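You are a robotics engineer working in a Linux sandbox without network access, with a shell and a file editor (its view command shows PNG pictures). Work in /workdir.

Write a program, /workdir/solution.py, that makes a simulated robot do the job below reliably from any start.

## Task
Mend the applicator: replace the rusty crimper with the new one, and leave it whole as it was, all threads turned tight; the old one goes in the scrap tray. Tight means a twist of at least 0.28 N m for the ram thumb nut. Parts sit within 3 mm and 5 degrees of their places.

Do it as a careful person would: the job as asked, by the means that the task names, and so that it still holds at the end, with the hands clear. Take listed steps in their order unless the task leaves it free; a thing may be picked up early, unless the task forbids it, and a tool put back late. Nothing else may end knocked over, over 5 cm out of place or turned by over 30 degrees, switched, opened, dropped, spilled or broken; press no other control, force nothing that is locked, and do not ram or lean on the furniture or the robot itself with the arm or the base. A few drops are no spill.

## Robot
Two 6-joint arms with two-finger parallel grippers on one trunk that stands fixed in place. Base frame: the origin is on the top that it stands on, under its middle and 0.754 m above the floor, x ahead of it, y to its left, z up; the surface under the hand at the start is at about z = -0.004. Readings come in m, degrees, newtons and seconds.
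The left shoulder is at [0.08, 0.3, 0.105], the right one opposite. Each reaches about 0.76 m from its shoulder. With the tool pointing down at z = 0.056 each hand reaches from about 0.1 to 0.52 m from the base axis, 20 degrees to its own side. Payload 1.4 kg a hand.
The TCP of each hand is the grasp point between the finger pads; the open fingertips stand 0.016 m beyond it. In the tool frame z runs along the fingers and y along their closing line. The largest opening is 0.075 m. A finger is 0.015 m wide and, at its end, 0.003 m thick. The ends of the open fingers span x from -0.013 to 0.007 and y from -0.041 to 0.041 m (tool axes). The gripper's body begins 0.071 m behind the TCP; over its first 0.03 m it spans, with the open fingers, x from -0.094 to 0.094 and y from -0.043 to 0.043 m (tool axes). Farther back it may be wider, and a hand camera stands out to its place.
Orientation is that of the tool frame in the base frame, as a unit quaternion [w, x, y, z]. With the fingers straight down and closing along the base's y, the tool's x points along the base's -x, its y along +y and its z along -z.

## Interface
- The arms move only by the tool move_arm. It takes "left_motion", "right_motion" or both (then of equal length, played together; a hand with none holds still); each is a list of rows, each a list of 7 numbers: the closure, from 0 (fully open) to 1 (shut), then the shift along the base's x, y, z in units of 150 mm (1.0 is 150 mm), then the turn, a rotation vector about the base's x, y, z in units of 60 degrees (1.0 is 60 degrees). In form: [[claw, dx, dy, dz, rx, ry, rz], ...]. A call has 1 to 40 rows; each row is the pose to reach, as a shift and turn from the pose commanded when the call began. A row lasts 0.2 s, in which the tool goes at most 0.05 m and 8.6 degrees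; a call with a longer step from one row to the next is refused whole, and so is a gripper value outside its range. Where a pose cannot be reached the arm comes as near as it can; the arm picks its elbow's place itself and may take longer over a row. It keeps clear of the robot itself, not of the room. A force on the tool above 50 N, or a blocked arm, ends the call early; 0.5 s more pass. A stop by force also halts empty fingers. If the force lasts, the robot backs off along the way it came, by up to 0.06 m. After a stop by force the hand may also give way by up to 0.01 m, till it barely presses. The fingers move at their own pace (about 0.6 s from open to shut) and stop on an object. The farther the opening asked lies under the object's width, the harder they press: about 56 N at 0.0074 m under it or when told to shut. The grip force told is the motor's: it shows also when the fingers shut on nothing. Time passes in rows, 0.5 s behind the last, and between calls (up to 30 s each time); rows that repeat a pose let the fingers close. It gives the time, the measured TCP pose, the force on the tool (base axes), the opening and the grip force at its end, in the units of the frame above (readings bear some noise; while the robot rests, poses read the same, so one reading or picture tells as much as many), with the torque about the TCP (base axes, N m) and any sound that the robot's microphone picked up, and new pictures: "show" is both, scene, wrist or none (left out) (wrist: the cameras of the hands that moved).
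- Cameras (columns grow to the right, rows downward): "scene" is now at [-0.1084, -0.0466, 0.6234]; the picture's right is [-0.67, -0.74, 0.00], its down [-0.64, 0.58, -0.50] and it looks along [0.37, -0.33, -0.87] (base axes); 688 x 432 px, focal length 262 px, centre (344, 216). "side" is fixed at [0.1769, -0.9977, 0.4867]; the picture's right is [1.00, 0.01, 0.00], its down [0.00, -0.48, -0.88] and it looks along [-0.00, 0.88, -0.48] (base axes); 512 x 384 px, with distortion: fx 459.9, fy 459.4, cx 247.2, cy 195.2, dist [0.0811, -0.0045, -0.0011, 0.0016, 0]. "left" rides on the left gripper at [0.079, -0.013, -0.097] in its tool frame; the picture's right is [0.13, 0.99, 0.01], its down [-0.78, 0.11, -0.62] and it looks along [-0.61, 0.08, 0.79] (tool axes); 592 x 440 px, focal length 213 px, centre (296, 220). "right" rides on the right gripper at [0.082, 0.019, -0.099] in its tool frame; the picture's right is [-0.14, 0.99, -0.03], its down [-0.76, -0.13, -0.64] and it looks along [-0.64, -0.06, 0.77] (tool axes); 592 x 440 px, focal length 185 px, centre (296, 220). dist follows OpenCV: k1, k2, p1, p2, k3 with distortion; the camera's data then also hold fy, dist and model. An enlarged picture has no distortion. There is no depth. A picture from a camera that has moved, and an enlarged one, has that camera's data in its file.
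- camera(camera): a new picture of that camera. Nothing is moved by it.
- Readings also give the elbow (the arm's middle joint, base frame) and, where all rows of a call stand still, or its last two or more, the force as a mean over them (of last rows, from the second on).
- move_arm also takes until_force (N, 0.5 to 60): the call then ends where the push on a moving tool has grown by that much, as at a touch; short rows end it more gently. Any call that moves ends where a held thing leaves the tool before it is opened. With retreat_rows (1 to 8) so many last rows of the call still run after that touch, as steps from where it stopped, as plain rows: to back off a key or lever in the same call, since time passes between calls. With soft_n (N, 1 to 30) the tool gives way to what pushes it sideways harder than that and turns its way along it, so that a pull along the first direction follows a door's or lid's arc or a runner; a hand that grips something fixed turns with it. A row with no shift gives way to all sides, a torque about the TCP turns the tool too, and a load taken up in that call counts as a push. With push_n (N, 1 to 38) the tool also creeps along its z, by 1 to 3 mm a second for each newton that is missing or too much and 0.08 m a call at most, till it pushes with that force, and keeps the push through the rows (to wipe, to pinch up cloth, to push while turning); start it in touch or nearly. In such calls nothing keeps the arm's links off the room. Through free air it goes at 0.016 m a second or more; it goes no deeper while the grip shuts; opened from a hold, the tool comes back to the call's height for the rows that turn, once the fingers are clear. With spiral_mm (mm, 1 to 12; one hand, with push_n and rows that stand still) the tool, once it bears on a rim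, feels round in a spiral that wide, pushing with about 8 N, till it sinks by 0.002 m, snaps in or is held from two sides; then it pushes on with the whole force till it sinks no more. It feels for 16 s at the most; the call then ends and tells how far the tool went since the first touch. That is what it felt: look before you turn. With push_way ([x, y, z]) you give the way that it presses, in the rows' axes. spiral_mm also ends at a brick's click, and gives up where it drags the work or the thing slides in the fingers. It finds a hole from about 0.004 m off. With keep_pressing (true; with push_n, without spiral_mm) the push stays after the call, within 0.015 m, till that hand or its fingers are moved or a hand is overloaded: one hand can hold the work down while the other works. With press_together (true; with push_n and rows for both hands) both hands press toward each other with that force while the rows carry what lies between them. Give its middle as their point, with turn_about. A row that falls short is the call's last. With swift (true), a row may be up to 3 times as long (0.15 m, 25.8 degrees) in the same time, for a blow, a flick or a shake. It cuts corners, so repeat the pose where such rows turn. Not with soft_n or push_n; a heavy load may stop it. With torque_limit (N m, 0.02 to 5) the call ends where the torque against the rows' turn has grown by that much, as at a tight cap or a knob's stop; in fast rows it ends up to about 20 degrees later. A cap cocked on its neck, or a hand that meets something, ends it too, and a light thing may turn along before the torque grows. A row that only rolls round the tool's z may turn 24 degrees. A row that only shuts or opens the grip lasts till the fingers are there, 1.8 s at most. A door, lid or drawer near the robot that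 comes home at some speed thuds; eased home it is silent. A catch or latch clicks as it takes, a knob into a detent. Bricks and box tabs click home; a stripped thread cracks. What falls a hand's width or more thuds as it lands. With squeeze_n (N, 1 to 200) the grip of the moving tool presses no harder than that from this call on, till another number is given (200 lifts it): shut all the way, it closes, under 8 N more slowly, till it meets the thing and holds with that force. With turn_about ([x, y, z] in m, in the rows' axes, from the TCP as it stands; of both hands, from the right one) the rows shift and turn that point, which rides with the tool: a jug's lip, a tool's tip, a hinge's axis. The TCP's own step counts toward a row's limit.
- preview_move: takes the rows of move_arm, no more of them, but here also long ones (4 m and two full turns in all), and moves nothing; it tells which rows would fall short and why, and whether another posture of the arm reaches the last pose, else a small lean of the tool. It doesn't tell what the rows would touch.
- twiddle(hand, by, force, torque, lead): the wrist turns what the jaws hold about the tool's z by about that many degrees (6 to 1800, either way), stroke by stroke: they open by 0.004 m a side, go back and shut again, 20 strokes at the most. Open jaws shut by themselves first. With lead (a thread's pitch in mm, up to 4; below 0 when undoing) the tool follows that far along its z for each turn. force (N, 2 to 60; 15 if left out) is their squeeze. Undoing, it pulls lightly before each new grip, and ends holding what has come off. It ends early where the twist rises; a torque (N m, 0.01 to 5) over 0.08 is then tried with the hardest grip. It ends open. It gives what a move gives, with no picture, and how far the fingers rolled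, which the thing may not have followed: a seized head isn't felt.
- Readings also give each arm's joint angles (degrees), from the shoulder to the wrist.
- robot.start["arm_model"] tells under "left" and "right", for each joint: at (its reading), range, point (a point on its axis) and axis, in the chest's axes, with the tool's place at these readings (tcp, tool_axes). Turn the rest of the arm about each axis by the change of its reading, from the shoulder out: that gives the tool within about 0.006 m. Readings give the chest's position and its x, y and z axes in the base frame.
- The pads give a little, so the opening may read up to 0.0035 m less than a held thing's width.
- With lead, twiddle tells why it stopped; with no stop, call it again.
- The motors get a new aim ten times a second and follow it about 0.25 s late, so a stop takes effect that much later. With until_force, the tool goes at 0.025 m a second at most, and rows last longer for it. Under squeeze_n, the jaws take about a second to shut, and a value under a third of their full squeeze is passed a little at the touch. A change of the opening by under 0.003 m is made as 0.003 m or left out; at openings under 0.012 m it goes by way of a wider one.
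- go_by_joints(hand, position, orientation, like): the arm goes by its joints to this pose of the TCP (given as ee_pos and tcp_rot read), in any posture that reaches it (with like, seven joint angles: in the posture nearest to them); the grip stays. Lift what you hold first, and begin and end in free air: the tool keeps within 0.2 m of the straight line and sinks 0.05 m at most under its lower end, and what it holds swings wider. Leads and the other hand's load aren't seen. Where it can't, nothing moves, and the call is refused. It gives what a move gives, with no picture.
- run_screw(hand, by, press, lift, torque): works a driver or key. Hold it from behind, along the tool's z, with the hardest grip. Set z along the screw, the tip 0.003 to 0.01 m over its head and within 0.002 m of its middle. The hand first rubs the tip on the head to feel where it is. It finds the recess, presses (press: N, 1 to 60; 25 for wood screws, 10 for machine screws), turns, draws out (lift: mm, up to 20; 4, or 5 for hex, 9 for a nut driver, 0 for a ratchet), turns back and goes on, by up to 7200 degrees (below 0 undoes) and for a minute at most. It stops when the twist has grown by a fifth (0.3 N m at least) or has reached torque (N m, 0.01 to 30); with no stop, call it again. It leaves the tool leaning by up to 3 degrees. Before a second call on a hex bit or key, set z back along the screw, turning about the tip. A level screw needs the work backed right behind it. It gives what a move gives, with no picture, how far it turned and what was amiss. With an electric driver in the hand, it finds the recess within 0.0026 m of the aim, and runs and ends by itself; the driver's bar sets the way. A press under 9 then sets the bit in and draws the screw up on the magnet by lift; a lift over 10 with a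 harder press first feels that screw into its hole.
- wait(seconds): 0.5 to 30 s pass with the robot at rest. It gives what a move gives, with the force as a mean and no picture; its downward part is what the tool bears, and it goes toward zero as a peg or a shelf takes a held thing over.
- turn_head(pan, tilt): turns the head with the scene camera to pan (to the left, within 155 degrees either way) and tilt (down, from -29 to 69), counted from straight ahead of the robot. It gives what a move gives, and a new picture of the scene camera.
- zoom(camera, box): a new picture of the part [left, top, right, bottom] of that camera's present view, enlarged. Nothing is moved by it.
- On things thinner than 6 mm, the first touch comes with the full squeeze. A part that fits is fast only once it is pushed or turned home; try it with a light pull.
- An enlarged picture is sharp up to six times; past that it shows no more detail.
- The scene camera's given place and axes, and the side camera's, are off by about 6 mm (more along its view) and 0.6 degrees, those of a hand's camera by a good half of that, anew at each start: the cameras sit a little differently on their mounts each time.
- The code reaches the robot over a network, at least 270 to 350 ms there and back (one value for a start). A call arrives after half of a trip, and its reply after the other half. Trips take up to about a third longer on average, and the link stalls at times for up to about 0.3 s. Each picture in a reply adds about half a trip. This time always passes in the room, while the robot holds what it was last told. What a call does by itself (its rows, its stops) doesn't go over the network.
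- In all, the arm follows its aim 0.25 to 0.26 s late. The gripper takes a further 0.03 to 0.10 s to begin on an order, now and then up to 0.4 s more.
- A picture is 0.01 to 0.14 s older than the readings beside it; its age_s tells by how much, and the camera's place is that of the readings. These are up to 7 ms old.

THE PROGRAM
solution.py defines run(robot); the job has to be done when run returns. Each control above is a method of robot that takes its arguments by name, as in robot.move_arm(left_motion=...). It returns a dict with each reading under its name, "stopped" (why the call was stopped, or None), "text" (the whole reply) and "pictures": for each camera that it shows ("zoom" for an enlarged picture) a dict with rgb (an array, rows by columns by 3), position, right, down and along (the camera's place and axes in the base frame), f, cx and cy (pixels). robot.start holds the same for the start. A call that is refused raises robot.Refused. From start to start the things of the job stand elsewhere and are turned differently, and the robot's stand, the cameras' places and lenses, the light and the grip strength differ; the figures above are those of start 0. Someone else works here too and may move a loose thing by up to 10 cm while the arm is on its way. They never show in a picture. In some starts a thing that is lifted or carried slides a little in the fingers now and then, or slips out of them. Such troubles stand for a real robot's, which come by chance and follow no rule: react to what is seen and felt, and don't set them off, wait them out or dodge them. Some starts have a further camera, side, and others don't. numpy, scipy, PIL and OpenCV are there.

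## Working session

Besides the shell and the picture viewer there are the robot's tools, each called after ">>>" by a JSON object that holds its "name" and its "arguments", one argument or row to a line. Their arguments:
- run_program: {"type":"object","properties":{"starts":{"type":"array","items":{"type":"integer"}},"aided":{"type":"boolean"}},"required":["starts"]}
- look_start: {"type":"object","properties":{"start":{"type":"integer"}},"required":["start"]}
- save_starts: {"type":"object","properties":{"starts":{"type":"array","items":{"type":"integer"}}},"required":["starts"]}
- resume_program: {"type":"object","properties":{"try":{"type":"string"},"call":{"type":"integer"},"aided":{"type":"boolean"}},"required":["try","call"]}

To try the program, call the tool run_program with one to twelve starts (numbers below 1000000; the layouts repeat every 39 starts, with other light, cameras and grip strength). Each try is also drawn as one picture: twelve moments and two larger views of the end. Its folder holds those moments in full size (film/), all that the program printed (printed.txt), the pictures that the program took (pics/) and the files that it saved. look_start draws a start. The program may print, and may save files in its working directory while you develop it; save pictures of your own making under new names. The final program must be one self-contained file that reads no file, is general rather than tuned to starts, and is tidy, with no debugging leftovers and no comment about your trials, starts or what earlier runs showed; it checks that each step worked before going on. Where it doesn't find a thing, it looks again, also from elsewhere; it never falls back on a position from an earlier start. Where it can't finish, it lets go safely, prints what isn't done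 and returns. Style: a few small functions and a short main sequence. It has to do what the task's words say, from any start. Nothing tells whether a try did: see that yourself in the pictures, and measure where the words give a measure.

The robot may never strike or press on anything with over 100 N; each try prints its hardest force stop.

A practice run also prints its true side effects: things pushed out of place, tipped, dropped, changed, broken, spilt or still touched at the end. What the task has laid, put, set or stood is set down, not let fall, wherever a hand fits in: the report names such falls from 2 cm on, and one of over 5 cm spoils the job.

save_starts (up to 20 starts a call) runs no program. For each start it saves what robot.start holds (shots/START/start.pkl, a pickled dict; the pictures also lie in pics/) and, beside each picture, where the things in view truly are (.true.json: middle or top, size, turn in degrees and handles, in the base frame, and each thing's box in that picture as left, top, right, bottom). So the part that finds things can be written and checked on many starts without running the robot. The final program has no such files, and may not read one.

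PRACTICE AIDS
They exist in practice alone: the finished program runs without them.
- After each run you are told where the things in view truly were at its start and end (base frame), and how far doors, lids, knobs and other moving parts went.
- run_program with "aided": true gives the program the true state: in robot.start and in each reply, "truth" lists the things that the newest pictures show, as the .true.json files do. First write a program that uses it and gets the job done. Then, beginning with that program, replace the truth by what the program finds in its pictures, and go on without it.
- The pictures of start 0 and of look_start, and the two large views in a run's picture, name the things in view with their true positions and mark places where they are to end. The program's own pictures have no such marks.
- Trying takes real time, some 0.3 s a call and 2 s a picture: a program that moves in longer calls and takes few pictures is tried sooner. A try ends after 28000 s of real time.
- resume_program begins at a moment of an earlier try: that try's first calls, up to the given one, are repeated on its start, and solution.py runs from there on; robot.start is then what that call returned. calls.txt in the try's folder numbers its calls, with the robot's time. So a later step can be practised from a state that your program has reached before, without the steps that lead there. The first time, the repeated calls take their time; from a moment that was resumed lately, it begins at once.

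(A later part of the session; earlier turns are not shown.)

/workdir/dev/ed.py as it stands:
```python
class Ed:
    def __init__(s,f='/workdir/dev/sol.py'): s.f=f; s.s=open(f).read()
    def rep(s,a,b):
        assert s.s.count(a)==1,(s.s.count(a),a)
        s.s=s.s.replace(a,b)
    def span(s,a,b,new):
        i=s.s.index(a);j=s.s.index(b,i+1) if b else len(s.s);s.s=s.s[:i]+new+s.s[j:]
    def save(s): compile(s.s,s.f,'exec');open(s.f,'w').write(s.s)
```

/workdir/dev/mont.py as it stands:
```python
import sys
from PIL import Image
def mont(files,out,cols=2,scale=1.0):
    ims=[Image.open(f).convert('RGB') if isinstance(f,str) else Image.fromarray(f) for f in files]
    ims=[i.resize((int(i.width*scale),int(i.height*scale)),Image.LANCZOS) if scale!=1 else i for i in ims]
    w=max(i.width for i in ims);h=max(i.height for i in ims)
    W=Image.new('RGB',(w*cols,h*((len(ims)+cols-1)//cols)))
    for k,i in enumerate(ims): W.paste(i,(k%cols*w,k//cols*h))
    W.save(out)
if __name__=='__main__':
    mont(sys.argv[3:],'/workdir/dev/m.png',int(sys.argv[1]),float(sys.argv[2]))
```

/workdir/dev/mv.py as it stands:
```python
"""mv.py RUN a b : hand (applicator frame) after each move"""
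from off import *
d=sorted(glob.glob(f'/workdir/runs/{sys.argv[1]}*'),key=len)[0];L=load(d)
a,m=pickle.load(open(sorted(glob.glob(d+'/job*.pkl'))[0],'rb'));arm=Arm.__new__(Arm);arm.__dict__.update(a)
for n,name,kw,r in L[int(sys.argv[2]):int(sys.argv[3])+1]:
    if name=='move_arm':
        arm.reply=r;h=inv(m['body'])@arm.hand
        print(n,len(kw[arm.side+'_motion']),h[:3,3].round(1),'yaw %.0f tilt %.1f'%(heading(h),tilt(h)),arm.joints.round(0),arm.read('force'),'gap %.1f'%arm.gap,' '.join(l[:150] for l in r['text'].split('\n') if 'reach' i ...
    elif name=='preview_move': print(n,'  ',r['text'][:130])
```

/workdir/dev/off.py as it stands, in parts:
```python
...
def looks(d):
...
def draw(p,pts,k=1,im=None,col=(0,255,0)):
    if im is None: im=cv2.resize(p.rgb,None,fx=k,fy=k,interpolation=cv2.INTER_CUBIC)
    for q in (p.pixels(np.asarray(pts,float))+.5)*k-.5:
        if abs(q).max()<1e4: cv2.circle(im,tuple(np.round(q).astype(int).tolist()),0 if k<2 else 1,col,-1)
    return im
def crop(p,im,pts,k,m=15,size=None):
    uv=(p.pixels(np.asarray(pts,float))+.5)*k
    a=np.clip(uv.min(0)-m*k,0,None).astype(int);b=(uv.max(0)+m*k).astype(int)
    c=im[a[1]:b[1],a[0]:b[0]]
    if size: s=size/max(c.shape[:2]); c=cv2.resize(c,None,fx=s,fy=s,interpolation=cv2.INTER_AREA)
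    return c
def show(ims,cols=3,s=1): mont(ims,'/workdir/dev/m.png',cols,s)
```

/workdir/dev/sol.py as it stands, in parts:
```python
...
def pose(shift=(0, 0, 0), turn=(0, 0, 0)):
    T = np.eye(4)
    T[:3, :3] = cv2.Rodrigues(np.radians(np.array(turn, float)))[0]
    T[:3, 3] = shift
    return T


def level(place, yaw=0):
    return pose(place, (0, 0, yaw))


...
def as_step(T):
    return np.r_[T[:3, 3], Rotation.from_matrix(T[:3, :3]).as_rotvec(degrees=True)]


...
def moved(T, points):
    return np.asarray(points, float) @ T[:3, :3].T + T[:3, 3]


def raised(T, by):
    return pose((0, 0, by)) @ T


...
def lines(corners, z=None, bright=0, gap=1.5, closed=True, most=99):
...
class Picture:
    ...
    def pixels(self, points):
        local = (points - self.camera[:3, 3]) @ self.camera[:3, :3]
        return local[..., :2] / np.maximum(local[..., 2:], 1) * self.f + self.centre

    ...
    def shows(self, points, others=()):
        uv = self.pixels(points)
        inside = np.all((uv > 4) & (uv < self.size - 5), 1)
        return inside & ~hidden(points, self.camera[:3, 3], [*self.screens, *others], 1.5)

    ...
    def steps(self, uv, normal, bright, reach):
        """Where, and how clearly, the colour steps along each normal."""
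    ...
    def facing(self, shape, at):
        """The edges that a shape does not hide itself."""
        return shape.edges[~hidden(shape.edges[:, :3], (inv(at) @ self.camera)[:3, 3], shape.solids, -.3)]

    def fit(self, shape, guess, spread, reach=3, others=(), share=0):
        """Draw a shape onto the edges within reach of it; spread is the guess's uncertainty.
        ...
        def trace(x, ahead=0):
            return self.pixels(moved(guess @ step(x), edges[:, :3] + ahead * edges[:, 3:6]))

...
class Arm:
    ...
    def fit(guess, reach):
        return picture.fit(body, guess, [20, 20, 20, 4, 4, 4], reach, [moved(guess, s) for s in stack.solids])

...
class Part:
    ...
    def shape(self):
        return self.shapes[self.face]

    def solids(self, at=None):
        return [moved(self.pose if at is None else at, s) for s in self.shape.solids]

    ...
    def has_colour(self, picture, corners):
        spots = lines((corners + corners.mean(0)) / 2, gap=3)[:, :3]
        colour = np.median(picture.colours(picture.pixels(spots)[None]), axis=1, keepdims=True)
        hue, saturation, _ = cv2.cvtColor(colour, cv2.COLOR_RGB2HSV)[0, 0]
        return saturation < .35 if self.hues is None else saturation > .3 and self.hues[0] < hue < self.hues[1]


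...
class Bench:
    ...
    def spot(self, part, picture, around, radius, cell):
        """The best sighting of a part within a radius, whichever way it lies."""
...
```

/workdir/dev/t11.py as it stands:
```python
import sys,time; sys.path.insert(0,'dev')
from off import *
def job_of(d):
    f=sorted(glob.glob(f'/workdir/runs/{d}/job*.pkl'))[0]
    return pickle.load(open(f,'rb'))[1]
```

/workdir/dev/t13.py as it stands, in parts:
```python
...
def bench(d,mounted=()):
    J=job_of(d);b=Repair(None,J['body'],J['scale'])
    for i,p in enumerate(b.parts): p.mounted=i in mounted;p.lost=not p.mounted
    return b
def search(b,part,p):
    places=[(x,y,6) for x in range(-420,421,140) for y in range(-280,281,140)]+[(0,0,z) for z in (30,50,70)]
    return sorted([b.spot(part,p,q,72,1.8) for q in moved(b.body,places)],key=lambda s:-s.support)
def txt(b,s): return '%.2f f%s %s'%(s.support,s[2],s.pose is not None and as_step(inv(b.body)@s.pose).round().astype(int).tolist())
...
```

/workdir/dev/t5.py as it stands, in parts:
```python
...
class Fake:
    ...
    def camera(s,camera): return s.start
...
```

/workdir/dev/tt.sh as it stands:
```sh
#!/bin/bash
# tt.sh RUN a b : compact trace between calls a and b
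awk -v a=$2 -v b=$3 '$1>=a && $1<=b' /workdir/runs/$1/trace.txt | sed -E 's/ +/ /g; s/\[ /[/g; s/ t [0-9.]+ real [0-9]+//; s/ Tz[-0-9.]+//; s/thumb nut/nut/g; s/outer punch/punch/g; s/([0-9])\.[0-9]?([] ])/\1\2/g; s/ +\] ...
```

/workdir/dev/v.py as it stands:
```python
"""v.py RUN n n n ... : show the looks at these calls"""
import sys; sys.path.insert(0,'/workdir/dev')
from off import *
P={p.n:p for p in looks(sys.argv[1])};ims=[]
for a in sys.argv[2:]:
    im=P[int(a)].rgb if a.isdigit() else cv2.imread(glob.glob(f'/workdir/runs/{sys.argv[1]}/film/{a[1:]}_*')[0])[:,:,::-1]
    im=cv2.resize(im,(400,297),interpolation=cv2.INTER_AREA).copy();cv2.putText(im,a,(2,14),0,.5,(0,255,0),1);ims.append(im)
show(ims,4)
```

```bash
cd /workdir; grep -n "!!" runs/026_start118/trace.txt | head -3; n=$(grep -m1 "!!" runs/026_start118/trace.txt | awk '{print $1}'); dev/tt.sh 026_start118 $((n-25)) $((n+110)) | grep -v r72 | head -50; cd dev; python mv.py 026_start118 $((n-3)) $((n+40)) | cut -c1-170 | head -50
```

```text
77: 196     !! set_down  the blue spacer is not between the fingers
78: 196   !! lay_aside blue spacer the blue spacer is not between the fingers
90: 287       !! drag blue spacer the blue spacer is out of reach
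 172 settle [-0 0 0 0 0 0] F[-0 0 -0] gap39.0
 173 close_on punch gap -0 [-0 -0 16] yaw 180 tilt 0.2
 173 > lift_off punch
 174 slide [-0 0 -1 0 0 -0] F[1 0 -2] gap24.1
 174 > set_down
 179 spot punch r40 0.96 face 0 [-176 96 -1 -0 0 0]
 179 > lay_aside blue spacer
 187 free_place blue spacer [57 -94 0 0 0 -0]
 187 > fetch blue spacer
 189 choose_hold blue spacer [0 0 16] yaw 180 tilt 0.0
 192 settle [0 0 0 0 -0 0] F[1 -1 -0] gap37.1
 193 close_on blue spacer gap -1 [-0 0 16] yaw -180 tilt 0.2
 193 > lift_off blue spacer
 194 slide [0 -0 0 -0 -0 -0] F[-0 1 -1] gap21.5
 194 > set_down
 195 follow stopped in row 5 (left hand): the held thing left the tool; the commanded pose is now the measured one
 196 !! set_down the blue spacer is not between the fingers
 196 !! lay_aside blue spacer the blue spacer is not between the fingers
 196 > lay_aside blue spacer
 204 free_place blue spacer [57 -94 0 0 0 -0]
 204 > find blue spacer
 206 spot blue spacer r40 0.79 face 0 [18 -149 -0 -0 -0 -17]
 208 spot blue spacer r40 1.00 face 0 [19 -148 -0 -0 0 -17]
 208 confirm blue spacer True
 208 > fetch blue spacer
 210 choose_hold blue spacer None
 278 choose_hold blue spacer None
 278 > drag blue spacer
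 287 !! drag blue spacer the blue spacer is out of reach
 287 !! fetch blue spacer the blue spacer is out of reach
 287 !! lay_aside blue spacer the blue spacer is out of reach
 287 > lay_aside blue spacer
 294 free_place blue spacer [57 -94 0 0 0 -0]
 294 > find blue spacer
 297 spot blue spacer r40 1.00 face 0 [19 -148 -0 -0 0 -17]
 299 spot blue spacer r40 0.84 face 0 [18 -148 -3 0 -0 -16]
 299 confirm blue spacer True
 299 > fetch blue spacer
 301 choose_hold blue spacer None
193 2 [-0.1 -1.  55.9] yaw -180 tilt 0.4 [ 37.  -4. 125.  60.  91. -59.] [-1.2  1.   0.5] gap 21.5 
194 12 [  0.   -0.2 104.3] yaw 180 tilt 0.2 [ 37.  -6. 116.  71.  91. -60.] [-0.7  1.1 -1.9] gap 21.5 
195 10 [ 40.3 -41.  115.4] yaw 180 tilt 0.2 [ 51.  -8. 115.  74.  91. -46.] [ 1.8 -1.9  1.2] gap 0.0 stopped in row 5 (left hand): the held thing left the tool; the comma
196 2 [ 40.  -40.7 115.3] yaw 180 tilt 0.2 [ 51.  -8. 115.  74.  91. -46.] [ 0.3 -0.6 -0.9] gap 37.1 
197    every row is in reach
198    every row is in reach
199 21 [ 28.6  68.2 155.5] yaw -113 tilt 0.5 [28. 15. 82. 84. 91. -2.] [-2.6  1.2 -1.9] gap 37.1 
200 2 [ 28.9  68.7 155.4] yaw -113 tilt 0.2 [28. 15. 81. 84. 91. -2.] [-3.   1.5 -1.3] gap 75.0 
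202 9 [ 40.  -51.1 154.9] yaw -129 tilt 0.1 [ 44.  -7. 105.  83.  91.  -2.] [ 1.7 -1.7  0.7] gap 75.0 
204    every row is in reach
207 12 [ 109.9 -181.3  155.1] yaw -174 tilt 0.2 [ 88.  -8. 105.  83.  90.  -3.] [ 0.8 -1.7  1. ] gap 75.0 
209    every row is in reach
210    left hand would fall short: row 8, 9, 10, 11 (row 8: the arm would meet the robot's body; short by 0.021 m and 4.0 degrees; no cle
211    left hand would fall short: row 8, 9, 10, 11 (row 8: the arm would meet the robot's body; short by 0.021 m and 4.0 degrees; no cle
212    left hand would fall short: row 14, 15, 16, 17, 18, 19, 20 (row 14: the arm would meet the robot's body; short by 0.008 m and 10.0
213    left hand would fall short: row 8, 9, 10, 11, 12 (row 8: the arm would meet the robot's body; short by 0.006 m and 1.0 degrees; no
214    left hand would fall short: row 12, 13, 14, 15, 16, 17, 18, 19, 20 (row 12: the arm would meet the robot's body; short by 0.005 m 
215    left hand would fall short: row 7, 8, 9, 10 (row 7: the arm would meet the robot's body; short by 0.014 m and 3.0 degrees; no clea
216    left hand would fall short: row 7, 8, 9, 10 (row 7: the arm would meet the robot's body; short by 0.024 m and 1.0 degrees; no clea
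217    left hand would fall short: row 8, 9, 10, 11, 12 (row 8: the arm would meet the robot's body; short by 0.004 m and 1.0 degrees; no
218    left hand would fall short: row 13, 14, 15, 16, 17, 18 (row 13: the arm would meet the robot's body; short by 0.007 m and 8.0 degr
219    left hand would fall short: row 8, 9, 10, 11 (row 8: the arm would meet the robot's body; short by 0.018 m and 3.0 degrees; no cle
220    left hand would fall short: row 7, 8, 9, 10, 11 (row 7: the arm would meet the robot's body; short by 0.012 m and 0.0 degrees; no 
221    left hand would fall short: row 9, 10, 11, 12, 13 (row 9: the arm would meet the robot's body; short by 0.013 m and 4.0 degrees; n
222    left hand would fall short: row 11, 12, 13, 14, 15, 16, 17, 18 (row 11: the arm would meet the robot's body; short by 0.003 m and 
223    left hand would fall short: row 8, 9, 10, 11 (row 8: the arm would meet the robot's body; short by 0.02 m and 3.0 degrees; no clea
224    left hand would fall short: row 13, 14, 15, 16, 17, 18, 19 (row 13: the arm would meet the robot's body; short by 0.006 m and 7.0 
225    left hand would fall short: row 7, 8, 9, 10 (row 7: the arm would meet the robot's body; short by 0.011 m and 2.0 degrees; no clea
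226    left hand would fall short: row 7, 8, 9, 10 (row 7: the arm would meet the robot's body; short by 0.019 m and 1.0 degrees; no clea
227    left hand would fall short: row 9, 10, 11, 12 (row 9: the arm would meet the robot's body; short by 0.015 m and 5.0 degrees; no cl
228    left hand would fall short: row 13, 14, 15, 16, 17 (row 13: the arm would meet the robot's body; short by 0.004 m and 4.0 degrees;
229    left hand would fall short: row 7, 8, 9, 10, 11, 12 (row 7: the arm would meet the robot's body; short by 0.012 m and 3.0 degrees;
230    left hand would fall short: row 11, 12, 13, 14, 15, 16, 17, 18, 19, 20, 21 (row 11: the arm would meet the robot's body; short by 
231    left hand would fall short: row 7, 8, 9, 10 (row 7: the arm would meet the robot's body; short by 0.016 m and 3.0 degrees; no clea
232    left hand would fall short: row 6, 7, 8, 9 (row 6: the arm would meet the robot's body; short by 0.027 m and 4.0 degrees; no clear
233    left hand would fall short: row 9, 10, 11, 12, 13 (row 9: the arm would meet the robot's body; short by 0.006 m and 3.0 degrees; n
234    left hand would fall short: row 12, 13, 14, 15, 16 (row 12: the arm would meet the robot's body; short by 0.01 m and 10.0 degrees;
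235    left hand would fall short: row 8, 9, 10, 11 (row 8: the arm would meet the robot's body; short by 0.023 m and 1.0 degrees; no cle
236    left hand would fall short: row 10, 11, 12, 13 (row 10: the arm would meet the robot's body; short by 0.016 m and 5.0 degrees; no 
```

```bash
cd /workdir && grep -n "!!" runs/026_start154/trace.txt | cut -c1-100; n=$(grep "!!" runs/026_start154/trace.txt | grep -m1 nut | awk '{print $1}'); dev/tt.sh 026_start154 $((n-25)) $((n+8)) | grep -v r72 | head -50; dev/tt.sh 026_start154 $((n+8)) 1300 | grep -v "r72\|r40\|confirm nut False" | head -70
```

```text
69: 192     !! set_down  the outer punch is not between the fingers
70: 192   !! lay_aside outer punch the outer punch is not between the fingers
190: 375     !! lower_on thumb nut the thumb nut is not between the fingers
191: 375   !! mount thumb nut the thumb nut is not between the fingers
659: 642       !! find thumb nut the thumb nut was not found
660: 642     !! fetch thumb nut the thumb nut was not found
661: 642   !! mount thumb nut the thumb nut was not found
1050: 820       !! drag thumb nut the thumb nut is out of reach
1051: 820     !! fetch thumb nut the thumb nut is out of reach
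1052: 820   !! mount thumb nut the thumb nut is out of reach
1261:1014       !! turn_over thumb nut the thumb nut is not between the fingers
1262:1014     !! fetch thumb nut the thumb nut is not between the fingers
1263:1014   !! mount thumb nut the thumb nut is not between the fingers
1667:1273       !! drag thumb nut the thumb nut is out of reach
1668:1273     !! fetch thumb nut the thumb nut is out of reach
1669:1273   !! mount thumb nut the thumb nut is out of reach
 350 measure_hold 0.91 [2 -0 17] yaw -179 tilt 1.1
 351 see_body 1.00 [-0 -0 -0 0 0 0]
 355 settle [-0 0 0 -0 0 0] F[1 -0 -1] gap27.5
 356 slide [-0 0 -2 0 0 0] F[1 1 1] gap27.5
 357 slide [0 0 5 0 0 0] F[0 -1 8] gap27.5
 360 see_body 1.00 [-0 -0 0 0 0 -0]
 361 rise_of clamp plate 0 0.90 0.89 0.87 0.42
 361 > mount nut
 361 > fetch nut
 362 choose_hold nut [-3 0 20] yaw 180 tilt 0.0
 364 spot nut r40 1.00 face 0 [162 10 1 0 -0 -0]
 365 choose_hold nut [-3 0 20] yaw 180 tilt 0.0
 367 spot nut r40 0.99 face 0 [162 10 1 0 -0 -0]
 370 settle [0 -0 -0 0 0 0] F[2 -0 -0] gap42.2
 372 close_on nut gap -1 [-3 0 20] yaw 180 tilt 0.2
 373 widest_stroke nut -112..112 free 3.73
 373 > lower_on nut
 374 follow stopped in row 7 (right hand): the held thing left the tool; the commanded pose is now the measured one
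 375 !! lower_on nut the nut is not between the fingers
 375 !! mount nut the nut is not between the fingers
 375 > mount nut
 375 > find nut
 379 spot nut r40 0.89 face 2 [123 -9 1 0 -0 -59]
 381 spot nut r40 0.81 face 2 [125 -9 0 -0 0 -59]
 381 confirm nut True
 381 > fetch nut
 382 choose_hold nut [3 0 18] yaw 0 tilt 0.0
 386 settle [-0 0 -0 -0 -0 -0] F[-0 0 -0] gap41.0
 388 close_on nut gap -1 [4 -0 17] yaw -0 tilt 0.1
 388 > turn_over nut
 397 > set_down
 409 settle [0 -0 1 -0 -0 -0] F[-0 1 -0] gap40.6
 411 close_on nut gap -1 [7 0 18] yaw 179 tilt 34.8
 417 > find nut
 448 confirm nut True
 449 choose_hold nut [-3 0 19] yaw 180 tilt 0.0
 451 > find nut
 642 !! find nut the nut was not found
 642 !! fetch nut the nut was not found
 642 !! mount nut the nut was not found
 642 > mount nut
 642 > find nut
 818 confirm nut True
 818 > fetch nut
 818 choose_hold nut None
 818 choose_hold nut None
 818 > drag nut
 820 !! drag nut the nut is out of reach
 820 !! fetch nut the nut is out of reach
 820 !! mount nut the nut is out of reach
 820 > mount nut
 820 > find nut
 845 confirm nut True
 845 > fetch nut
 846 choose_hold nut [-3 0 19] yaw 180 tilt 0.0
 853 settle [0 -0 -0 0 0 0] F[0 -0 0] gap40.6
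 855 close_on nut gap -1 [-3 -0 18] yaw -180 tilt 0.1
 855 > turn_over nut
 864 > set_down
 878 choose_hold nut [-3 0 19] yaw 180 tilt 0.0
 882 settle [-0 0 -0 0 0 -0] F[0 2 -0] gap41.3
 884 close_on nut gap -1 [-2 0 18] yaw -180 tilt 0.0
 884 > turn_over nut
 893 > set_down
 904 > find nut
 961 confirm nut True
 962 choose_hold nut [-3 0 19] yaw 180 tilt 0.0
 967 settle [-0 -0 -0 -0 -0 0] F[0 1 -0] gap40.6
 969 close_on nut gap -1 [-3 1 18] yaw -180 tilt 0.2
 969 > turn_over nut
 978 > set_down
 985 > find nut
1004 confirm nut True
1005 choose_hold nut [-3 0 19] yaw 180 tilt 0.0
1010 settle [0 -0 -0 0 -0 0] F[0 0 -0] gap40.6
1012 close_on nut gap -1 [-2 0 19] yaw -179 tilt 0.1
1012 > turn_over nut
1013 follow stopped in row 5 (right hand): the held thing left the tool; the commanded pose is now the measured one
1014 !! turn_over nut the nut is not between the fingers
1014 !! fetch nut the nut is not between the fingers
1014 !! mount nut the nut is not between the fingers
1014 > mount nut
1014 > find nut
1020 confirm nut True
1020 > fetch nut
1021 choose_hold nut [-3 0 18] yaw 180 tilt 0.0
1028 settle [-0 -1 0 -0 -0 -0] F[1 0 -0] gap41.0
1030 close_on nut gap -1 [-3 1 18] yaw -179 tilt 0.1
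1030 > turn_over nut
1039 > set_down
1051 settle [-0 -0 -0 -0 -0 -0] F[0 0 0] gap40.6
1053 close_on nut gap -1 [8 0 18] yaw -179 tilt 35.0
1059 > find nut
1067 confirm nut True
1068 choose_hold nut [-3 0 19] yaw 180 tilt 0.0
1075 settle [0 -0 0 -0 -0 0] F[-1 -0 0] gap40.6
1077 close_on nut gap -1 [-3 1 18] yaw 179 tilt 0.1
```

```bash
cd /workdir && python - <<'E'
import re
T={int(l.split()[0]):float(l.split()[1]) for l in open('runs/026_start154/calls.txt') if l[0].isdigit()}
for l in open('runs/026_start154/trace.txt'):
    n=int(l[:4]); 
    if n<388: continue
    m=re.search(r'spot thumb nut r40 ([\d.]+) face (\d) \[(.*)\]',l)
    if m and float(m[1])>.7:
        v=[round(float(x)) for x in m[3].split()]
        if v[1]<70: print(n,int(T[n]),m[1],m[2],v[:2],v[5],end=' | ')
    elif re.search('> set_down|close_on|> find',l): print('\n',n,int(T[n]),l[4:].strip()[:12],end=': ')
E
```

```text
 388 887 close_on thu: 
 397 898 > set_down  : 402 910 0.84 2 [250, -155] 96 | 404 918 0.96 2 [249, -156] 96 | 
 411 938 close_on thu: 
 417 953 > find thumb: 446 1004 0.81 1 [247, -164] 95 | 
 451 1014 > find thumb: 481 1066 0.86 1 [247, -164] 95 | 
 642 1335 > find thumb: 740 1494 0.80 1 [247, -166] 95 | 749 1510 0.81 1 [247, -164] 95 | 
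 820 1631 > find thumb: 845 1674 0.78 1 [247, -164] 95 | 848 1679 0.75 1 [247, -167] 95 | 
 855 1699 close_on thu: 
 864 1712 > set_down  : 869 1721 0.79 1 [251, -154] 95 | 871 1725 0.74 1 [250, -154] -84 | 873 1733 0.86 1 [250, -152] 96 | 877 1751 0.87 1 [250, -152] 96 | 880 1760 0.75 1 [252, -153] 96 | 
 884 1769 close_on thu: 
 893 1782 > set_down  : 898 1792 0.76 1 [244, -156] 96 | 902 1804 0.91 1 [243, -154] 96 | 
 904 1812 > find thumb: 919 1837 0.84 1 [247, -155] 94 | 933 1863 0.81 1 [247, -155] 94 | 957 1901 0.78 1 [246, -154] 95 | 961 1908 0.73 1 [249, -155] 94 | 964 1913 0.74 1 [243, -155] 96 | 
 969 1926 close_on thu: 
 978 1939 > set_down  : 983 1949 0.74 1 [247, -156] 95 | 
 985 1952 > find thumb: 1000 1976 0.73 1 [252, -155] 94 | 1004 1983 0.82 1 [247, -154] 96 | 1007 1987 0.75 1 [247, -157] 96 | 
 1012 2000 close_on thu: 
 1014 2004 > find thumb: 1018 2012 0.86 2 [239, -123] 94 | 1020 2015 0.91 2 [238, -122] 94 | 
 1030 2042 close_on thu: 
 1039 2054 > set_down  : 1046 2066 0.95 2 [245, -155] 96 | 
 1053 2086 close_on thu: 
 1059 2100 > find thumb: 1067 2117 0.78 1 [247, -161] 96 | 1070 2121 0.75 1 [247, -164] 96 | 
 1077 2141 close_on thu: 
 1086 2154 > set_down  : 1091 2164 0.73 1 [248, -154] 96 | 
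 1093 2167 > find thumb: 1113 2201 0.77 1 [251, -153] 94 | 1120 2213 0.79 1 [251, -153] 94 | 1127 2226 0.77 1 [251, -153] 94 | 
```

```bash
cd /workdir && dev/tt.sh 026_start154 412 452 | grep -v confirm | awk '!/r72/ || /2[45][0-9] -1[56]/' | head -24; dev/tt.sh 026_start154 900 904;  dev/tt.sh 026_start154 984 985; dev/tt.sh 026_start154 1127 1180 | grep -v "r72\|False" | head -30; python dev/v.py 026_start154 417 446 448 451 873 902 904 985 2>&1 | tail -1
```

```text
 417 spot nut r40 0.58 face 1 [246 -166 0 0 0 -84]
 417 > find nut
 420 spot nut r72 0.67 face 1 [250 -165 0 -0 0 -83]
 421 spot nut r40 0.66 face 0 [514 311 17 0 -0 95]
 423 spot nut r40 0.72 face 0 [502 299 23 0 -0 95]
 425 spot nut r40 0.62 face 0 [509 294 18 -0 0 95]
 426 spot nut r40 0.00 face None None
 427 spot nut r40 0.39 face 0 [182 120 19 -0 -0 95]
 429 spot nut r72 0.64 face 0 [243 -164 1 -0 -0 95]
 430 spot nut r40 0.52 face 2 [248 -165 1 0 0 95]
 431 spot nut r72 0.63 face 2 [251 -165 1 -0 -0 95]
 432 spot nut r40 0.45 face 0 [358 330 0 -0 0 95]
 433 spot nut r40 0.57 face 0 [331 294 16 -0 -0 95]
 434 spot nut r40 0.49 face 1 [252 -165 0 0 0 98]
 436 spot nut r72 0.84 face 1 [246 -165 1 -0 0 92]
 437 spot nut r40 0.55 face 1 [253 -165 0 -0 0 92]
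 438 spot nut r40 0.40 face 0 [83 -45 15 0 -0 95]
 439 spot nut r72 0.84 face 1 [248 -165 1 -0 0 92]
 440 spot nut r40 0.54 face 0 [240 -164 0 -0 -0 92]
 441 spot nut r72 0.78 face 1 [242 -166 0 -0 0 91]
 442 spot nut r40 0.51 face 2 [246 -164 0 0 0 91]
 444 spot nut r72 0.69 face 1 [246 -163 0 0 -0 94]
 445 spot nut r40 0.52 face 1 [126 303 2 -0 0 169]
 446 spot nut r40 0.81 face 1 [247 -164 0 -0 -0 94]
 900 spot nut r40 0.70 face 1 [242 -155 1 0 0 -83]
 902 spot nut r40 0.91 face 1 [242 -154 0 0 -0 95]
 904 spot nut r40 0.59 face 1 [244 -155 0 0 -0 -83]
 904 > find nut
 985 spot nut r40 0.60 face 1 [246 -156 0 0 0 -83]
 985 > find nut
1127 spot nut r40 0.77 face 1 [251 -153 0 -0 0 94]
1129 spot nut r40 0.50 face 1 [252 -151 0 0 -0 97]
1131 spot nut r40 0.60 face 1 [250 -151 0 0 0 96]
1132 spot nut r40 0.29 face 0 [81 -37 9 -0 0 94]
1133 spot nut r40 0.00 face None None
1135 spot nut r40 0.74 face 0 [131 303 15 -0 -0 -18]
1137 spot nut r40 0.56 face 2 [114 305 10 -0 0 -18]
1139 spot nut r40 0.49 face 1 [105 249 2 -0 -0 176]
1140 spot nut r40 0.52 face 2 [52 183 1 -0 -0 -18]
1141 spot nut r40 0.51 face 1 [252 -152 0 0 -0 98]
1144 spot nut r40 0.00 face None None
1145 spot nut r40 0.00 face None None
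1146 spot nut r40 0.00 face None None
1148 spot nut r40 0.70 face 0 [131 302 15 -0 0 95]
1150 spot nut r40 0.46 face 2 [139 304 10 0 -0 95]
1152 spot nut r40 0.50 face 0 [110 269 8 -0 0 95]
1153 spot nut r40 0.52 face 1 [98 163 0 -0 0 -179]
1154 spot nut r40 0.51 face 0 [105 156 1 0 0 -18]
1156 spot nut r40 0.47 face 0 [105 154 0 0 0 -7]
1157 spot nut r40 0.53 face 0 [189 279 0 -0 -0 -18]
1158 spot nut r40 0.51 face 2 [191 283 0 -0 0 -18]
1160 spot nut r40 0.54 face 1 [252 -152 0 0 0 97]
1161 spot nut r40 0.74 face 0 [513 303 18 0 0 -18]
1163 spot nut r40 0.65 face 0 [501 299 24 -0 -0 -18]
1165 spot nut r40 0.60 face 0 [507 292 19 -0 -0 -18]
1166 spot nut r40 0.50 face 0 [146 155 7 0 0 -18]
1169 spot nut r40 0.55 face 0 [203 270 1 -0 0 -18]
1170 spot nut r40 0.49 face 0 [121 152 6 0 -0 -7]
1171 spot nut r40 0.66 face 1 [104 276 0 -0 0 177]
1173 spot nut r40 0.63 face 1 [145 254 1 -0 -0 171]
```

View /workdir/dev/m.png

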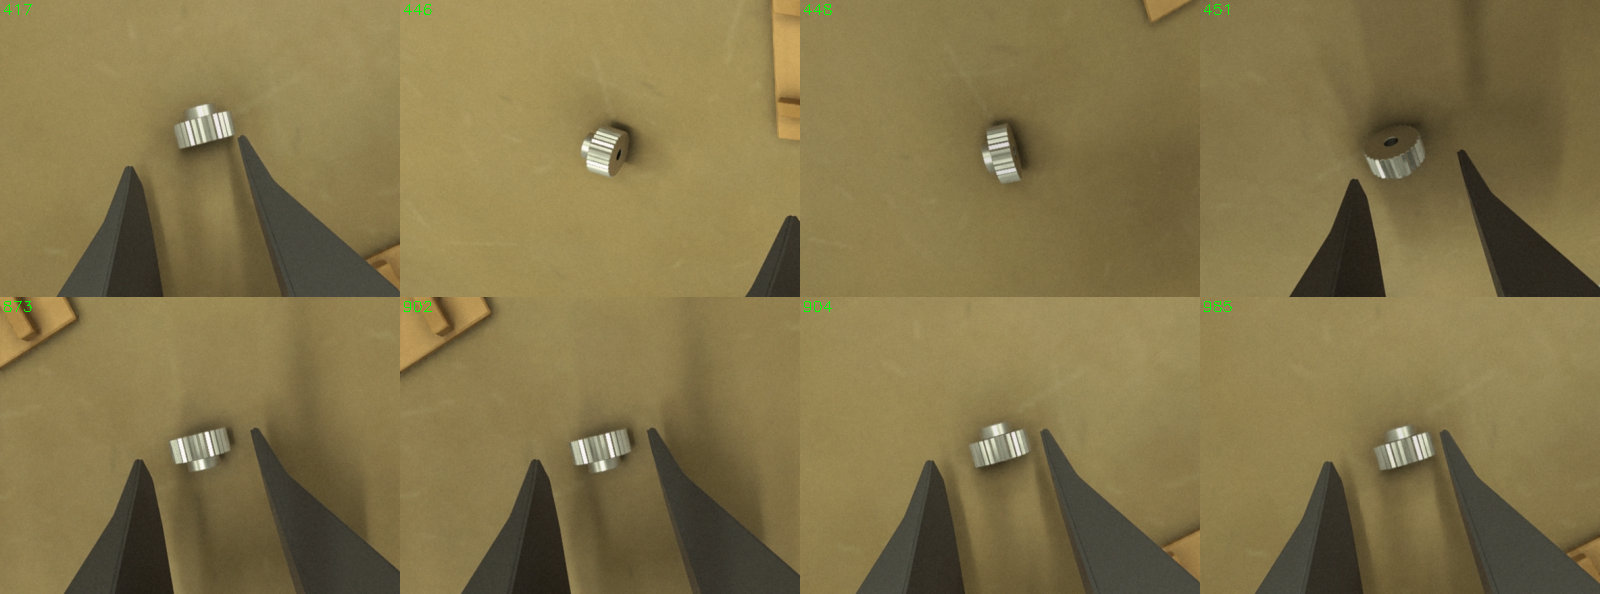

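```bash
cd /workdir/dev && cat off.py; cat t13.py
```

```text
"""offline helpers: load the looks of a run as sol.Picture objects"""
import sys,pickle,glob,json; sys.path.insert(0,'/workdir/dev')
import numpy as np, cv2, sol
from sol import *
from lab import load,rdpic,save
from mont import mont
np.set_printoptions(precision=2,suppress=True,linewidth=200)
def looks(d):
    d=sorted(glob.glob(f'/workdir/runs/{d}*'),key=len)[0]
    L=load(d); fs=[f for f in sorted(glob.glob(d+'/pics/*.png'),key=lambda f:int(f.split('/')[-1].split('_')[0])) if not f.split('/')[-1].startswith('000_')]
    by={};i=0
    for n,name,kw,r in L[1:]:
        for c in r['pictures']: by[n]=(fs[i],r['pictures'][c]); i+=1
    out=[]
    with open(d+'/looks.pkl','rb') as f:
        while True:
            try: q=pickle.load(f)
            except EOFError: break
            data=dict(by[q['n']][1]);data['rgb']=cv2.imread(by[q['n']][0])[:,:,::-1].copy()
            p=Picture(data,q['camera'],q['screens']);p.rgb=data['rgb'];p.tag=q['tag'];p.n=q['n'];p.hand=q['hand'];p.file=by[q['n']][0];out.append(p)
    return out
def draw(p,pts,k=1,im=None,col=(0,255,0)):
    if im is None: im=cv2.resize(p.rgb,None,fx=k,fy=k,interpolation=cv2.INTER_CUBIC)
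    for q in (p.pixels(np.asarray(pts,float))+.5)*k-.5:
        if abs(q).max()<1e4: cv2.circle(im,tuple(np.round(q).astype(int).tolist()),0 if k<2 else 1,col,-1)
    return im
def crop(p,im,pts,k,m=15,size=None):
    uv=(p.pixels(np.asarray(pts,float))+.5)*k
    a=np.clip(uv.min(0)-m*k,0,None).astype(int);b=(uv.max(0)+m*k).astype(int)
    c=im[a[1]:b[1],a[0]:b[0]]
    if size: s=size/max(c.shape[:2]); c=cv2.resize(c,None,fx=s,fy=s,interpolation=cv2.INTER_AREA)
    return c
def show(ims,cols=3,s=1): mont(ims,'/workdir/dev/m.png',cols,s)
"""offline: run spot over stored pictures"""
from t11 import *
def bench(d,mounted=()):
    J=job_of(d);b=Repair(None,J['body'],J['scale'])
    for i,p in enumerate(b.parts): p.mounted=i in mounted;p.lost=not p.mounted
    return b
def search(b,part,p):
    places=[(x,y,6) for x in range(-420,421,140) for y in range(-280,281,140)]+[(0,0,z) for z in (30,50,70)]
    return sorted([b.spot(part,p,q,72,1.8) for q in moved(b.body,places)],key=lambda s:-s.support)
def txt(b,s): return '%.2f f%s %s'%(s.support,s[2],s.pose is not None and as_step(inv(b.body)@s.pose).round().astype(int).tolist())
def tile(b,part,p,s,name):
    sh=part.shapes[s.face];pts=moved(s.pose,p.facing(sh,s.pose)[:,:3])
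    im=crop(p,draw(p,pts,2),pts,2,25,220).copy();cv2.putText(im,name+' %.2f'%s.support,(2,12),0,.45,(255,0,255),1);return im
if __name__=='__main__':
  ims=[]
  for run in sys.argv[1:]:
    d='024_start'+run;P=[p for p in looks(d) if p.tag.startswith('drop')]
    for i,p in enumerate(P):
        b=bench(d,range(i//3+1,6));part=b.parts[i//3];t=time.time()
        S=search(b,part,p);S[0].support>.55 and print(run,p.n,part.name[:5],txt(b,S[0]))
        if S[0].support>.65: ims.append(tile(b,part,p,S[0],f'{run} {p.n} {part.name[:5]}'))
  show(ims,8)
```

```bash
cd /workdir/dev && cat > t14.py <<'E'
"""rim nut samples: overlay met/unmet edges"""
from t13 import *
def met_tile(p,sh,T,name):
    e=p.facing(sh,T);pts=moved(T,e[:,:3]);k=p.shows(pts);e=e[k];pts=pts[k]
    uv=p.pixels(pts);nr=(p.pixels(moved(T,e[:,:3]+.1*e[:,3:6]))-uv)[:,::-1]*[1,-1];nr/=norm(nr,axis=1,keepdims=True)+1e-9
    w,s=p.steps(uv,nr,e[:,6],3);ok=((abs(w)<1.2)&(s/(1+(w/.75)**2)**2>.04)).any(1)
    im=draw(p,pts[ok],4);im=draw(p,pts[~ok],4,im,(255,0,0));im=crop(p,im,pts,4,12,330).copy();cv2.putText(im,name,(2,12),0,.45,(255,0,255),1);return im
if __name__=='__main__':
    d='026_start154';b=bench(d);P={p.n:p for p in looks(d)};ims=[];nut=b.nuts[0]
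    for n,y in((417,-164),(430,-164),(437,-164),(440,-164),(442,-164),(446,-164),(451,-164),(904,-154)):
        s=b.spot(nut,P[n],moved(b.body,(247,y,1)),40,1.2);print(n,txt(b,s));ims.append(met_tile(P[n],nut.shapes[s.face],s.pose,f'{n} {s.support:.2f}'))
    show(ims,4)
E
python t14.py
```

```text
417 0.74 f1 [246, -167, 1, 0, 0, 95]
430 0.50 f0 [249, -164, 1, 0, 0, 0]
437 0.54 f1 [254, -166, 0, 0, 0, 93]
440 0.50 f1 [255, -166, 0, 0, 0, 93]
442 0.52 f1 [252, -166, 0, 0, 0, 92]
446 0.82 f1 [247, -164, 1, 0, 0, 95]
451 0.34 f1 [255, -170, 1, 0, 0, -3]
904 0.63 f1 [242, -156, 1, 0, 0, -84]
```

View /workdir/dev/m.png

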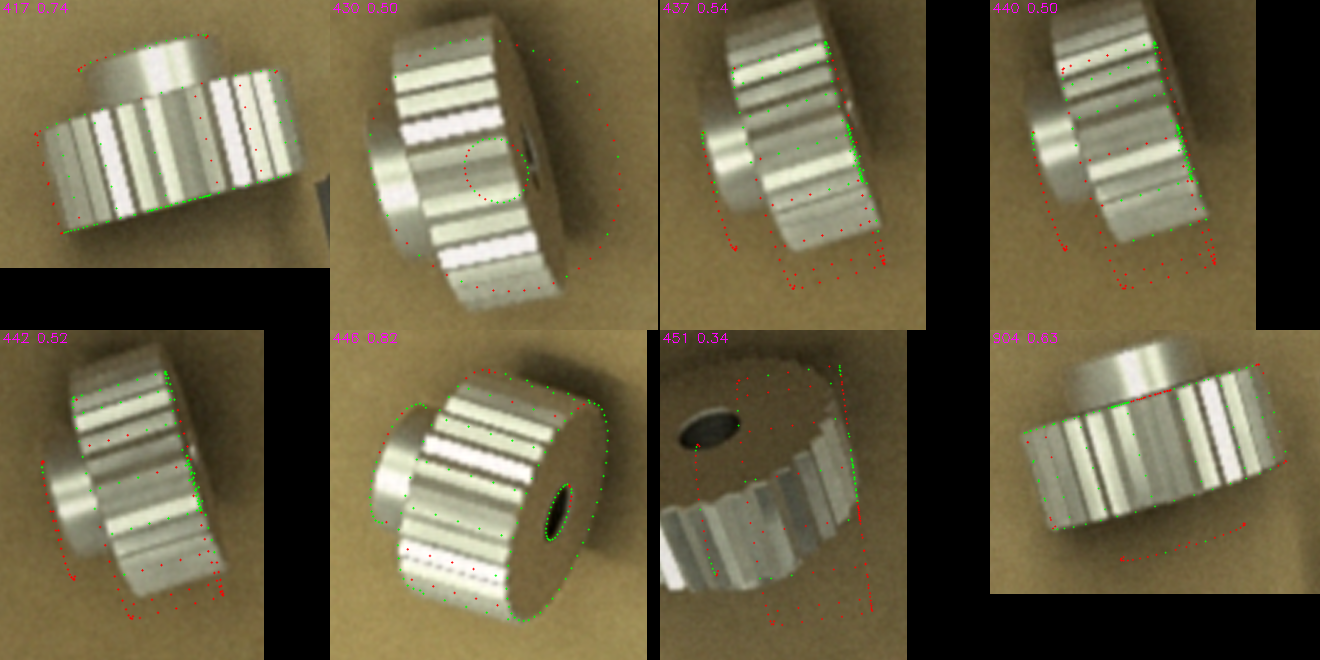

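```bash
cd /workdir/dev && cat > t15.py <<'E'
"""rim nut: all close looks of run 026/154 with the nut in view"""
from t14 import *
d='026_start154';b=bench(d);nut=b.nuts[0];ims=[];res=[];t=time.time()
rng=np.random.default_rng(0)
for p in looks(d):
    tr=(247,-164) if 416<p.n<853 else (250,-153) if 868<p.n<882 else (244,-155) if 897<p.n<967 else (247,-155) if 982<p.n<1010 else (251,-153) if 1090<p.n<1170 else None
    if tr is None or p.tag.startswith('find'): continue
    c=moved(b.body,(*tr,1))
    if not p.shows(c+np.array([[x,y,z] for x in(-14,14) for y in(-14,14) for z in (5,25)])).mean()>.7: continue
    nut.pose=level(c,rng.uniform(0,360))
    s=b.spot(nut,p,c+rng.uniform(-1,1,3)*[8,8,2],40,1.2)
    x=as_step(inv(b.body)@s.pose) if s.pose is not None else np.zeros(6)
    ok=s.support>0 and s.face==1 and norm(x[:2]-tr)<4.5 and abs(x[5]-95)<10
    res.append((p.n,round(s.support,2),ok))
    if (not ok or s.support<.68) and s.support>0: ims.append(met_tile(p,nut.shapes[s.face],s.pose,f'{p.n} {s.support:.2f}'))
print(len(res),'good',sum(o and s>.65 for n,s,o in res),'t',time.time()-t);print(' '.join(f'{n}:{s}{"" if o else "X"}' for n,s,o in res))
ims and show(ims[:12],4)
E
python t15.py; python - <<'E'
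from ed import Ed
e=Ed()
e.rep('''                    ways = [(fit(raised(best.pose, -height), self.GROUNDED), 0)]
''','''                    ray = moved(best.pose, shape.solids[0].mean(0)) - picture.camera[:3, 3]
                    low = pose(ray * -height / ray[2]) @ best.pose
                    ways = [(fit(low @ level((0, 0, 0), yaw), self.GROUNDED), 0) for yaw in (0, 180)]
''')
e.span('''    def has_colour(self''','''def is_red''','''    def has_colour(self, picture, corners):
        spots = lines((corners + corners.mean(0)) / 2, gap=3)[:, :3]
        colours = picture.colours(picture.pixels(spots)[None])
        if self.hues is None:    # bare steel, which may mirror the table in places
            return np.percentile(cv2.cvtColor(colours, cv2.COLOR_RGB2HSV)[..., 1], 25) < .35
        hue, saturation, _ = cv2.cvtColor(np.median(colours, axis=1, keepdims=True), cv2.COLOR_RGB2HSV)[0, 0]
        return saturation > .3 and self.hues[0] < hue < self.hues[1]


''')
e.save()
E
python t15.py
```

```text
91 good 29 t 28.367131233215332
417:0.7X 430:0.49X 434:0.5X 437:0.51X 440:0.55X 442:0.54X 446:0.82 448:0.69X 451:0.41X 455:0.67X 464:0.52X 468:0.59X 471:0.48X 473:0.5X 475:0.52X 481:0.84 483:0.66X 485:0.55X 488:0.6 504:0.7 506:0.48X 508:0.54X 740:0.81 742:0.52X 744:0.51X 749:0.77 751:0.62 753:0.52X 766:0.54X 768:0.52X 770:0.51X 798:0.59 800:0.46X 814:0.64X 827:0.39X 841:0.56X 843:0.55X 845:0.78 848:0.74 869:0.79 871:0.74X 873:0.86 875:0.69X 877:0.88 880:0.75 898:0.75 900:0.73X 902:0.91 904:0.76 908:0.53X 912:0.66X 916:0.55X 919:0.84 921:0.58X 923:0.54X 926:0.75 928:0.49X 930:0.53 933:0.81 935:0.54X 937:0.52 941:0.51X 944:0.61 957:0.78 959:0.5X 961:0.81 964:0.74 983:0.74 985:0.6X 990:0.52X 993:0.62X 997:0.63X 1000:0.73X 1002:0.52X 1004:0.82 1007:0.74 1091:0.72 1093:0.69X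 1106:0.51X 1110:0.51X 1113:0.77 1115:0.49 1117:0.77 1120:0.79 1122:0.6X 1124:0.58 1127:0.71 1129:0.5 1131:0.6 1141:0.51 1160:0.81
91 good 56 t 34.06179451942444
417:0.69X 430:0.73 434:0.79 437:0.57 440:0.57X 442:0.6 446:0.8 448:0.6 451:0.68 455:0.64 464:0.64 468:0.54X 471:0.58 473:0.62 475:0.61 481:0.86 483:0.73 485:0.61 488:0.82 504:0.69 506:0.81 508:0.61X 740:0.81 742:0.72 744:0.57 749:0.81 751:0.72 753:0.53X 766:0.52X 768:0.58X 770:0.6 798:0.73 800:0.72 814:0.75 827:0.73 841:0.8 843:0.6X 845:0.83 848:0.75 869:0.78 871:0.84 873:0.86 875:0.86 877:0.88 880:0.75 898:0.76 900:0.73X 902:0.91 904:0.75 908:0.63 912:0.61 916:0.65 919:0.89 921:0.54X 923:0.81 926:0.82 928:0.58 930:0.84 933:0.9 935:0.59X 937:0.82 941:0.85 944:0.83 957:0.79 959:0.63 961:0.87 964:0.73 983:0.74 985:0.74 990:0.63 993:0.57X 997:0.63X 1000:0.76 1002:0.66 1004:0.82 1007:0.74 1091:0.72 1093:0.74X 1106:0.66 1110:0.62 1113:0.85 1115:0.57 1117:0.82 1120:0.86 1122:0.61 1124:0.8 1127:0.84 1129:0.6X 1131:0.8 1141:0.8 1160:0.81
```

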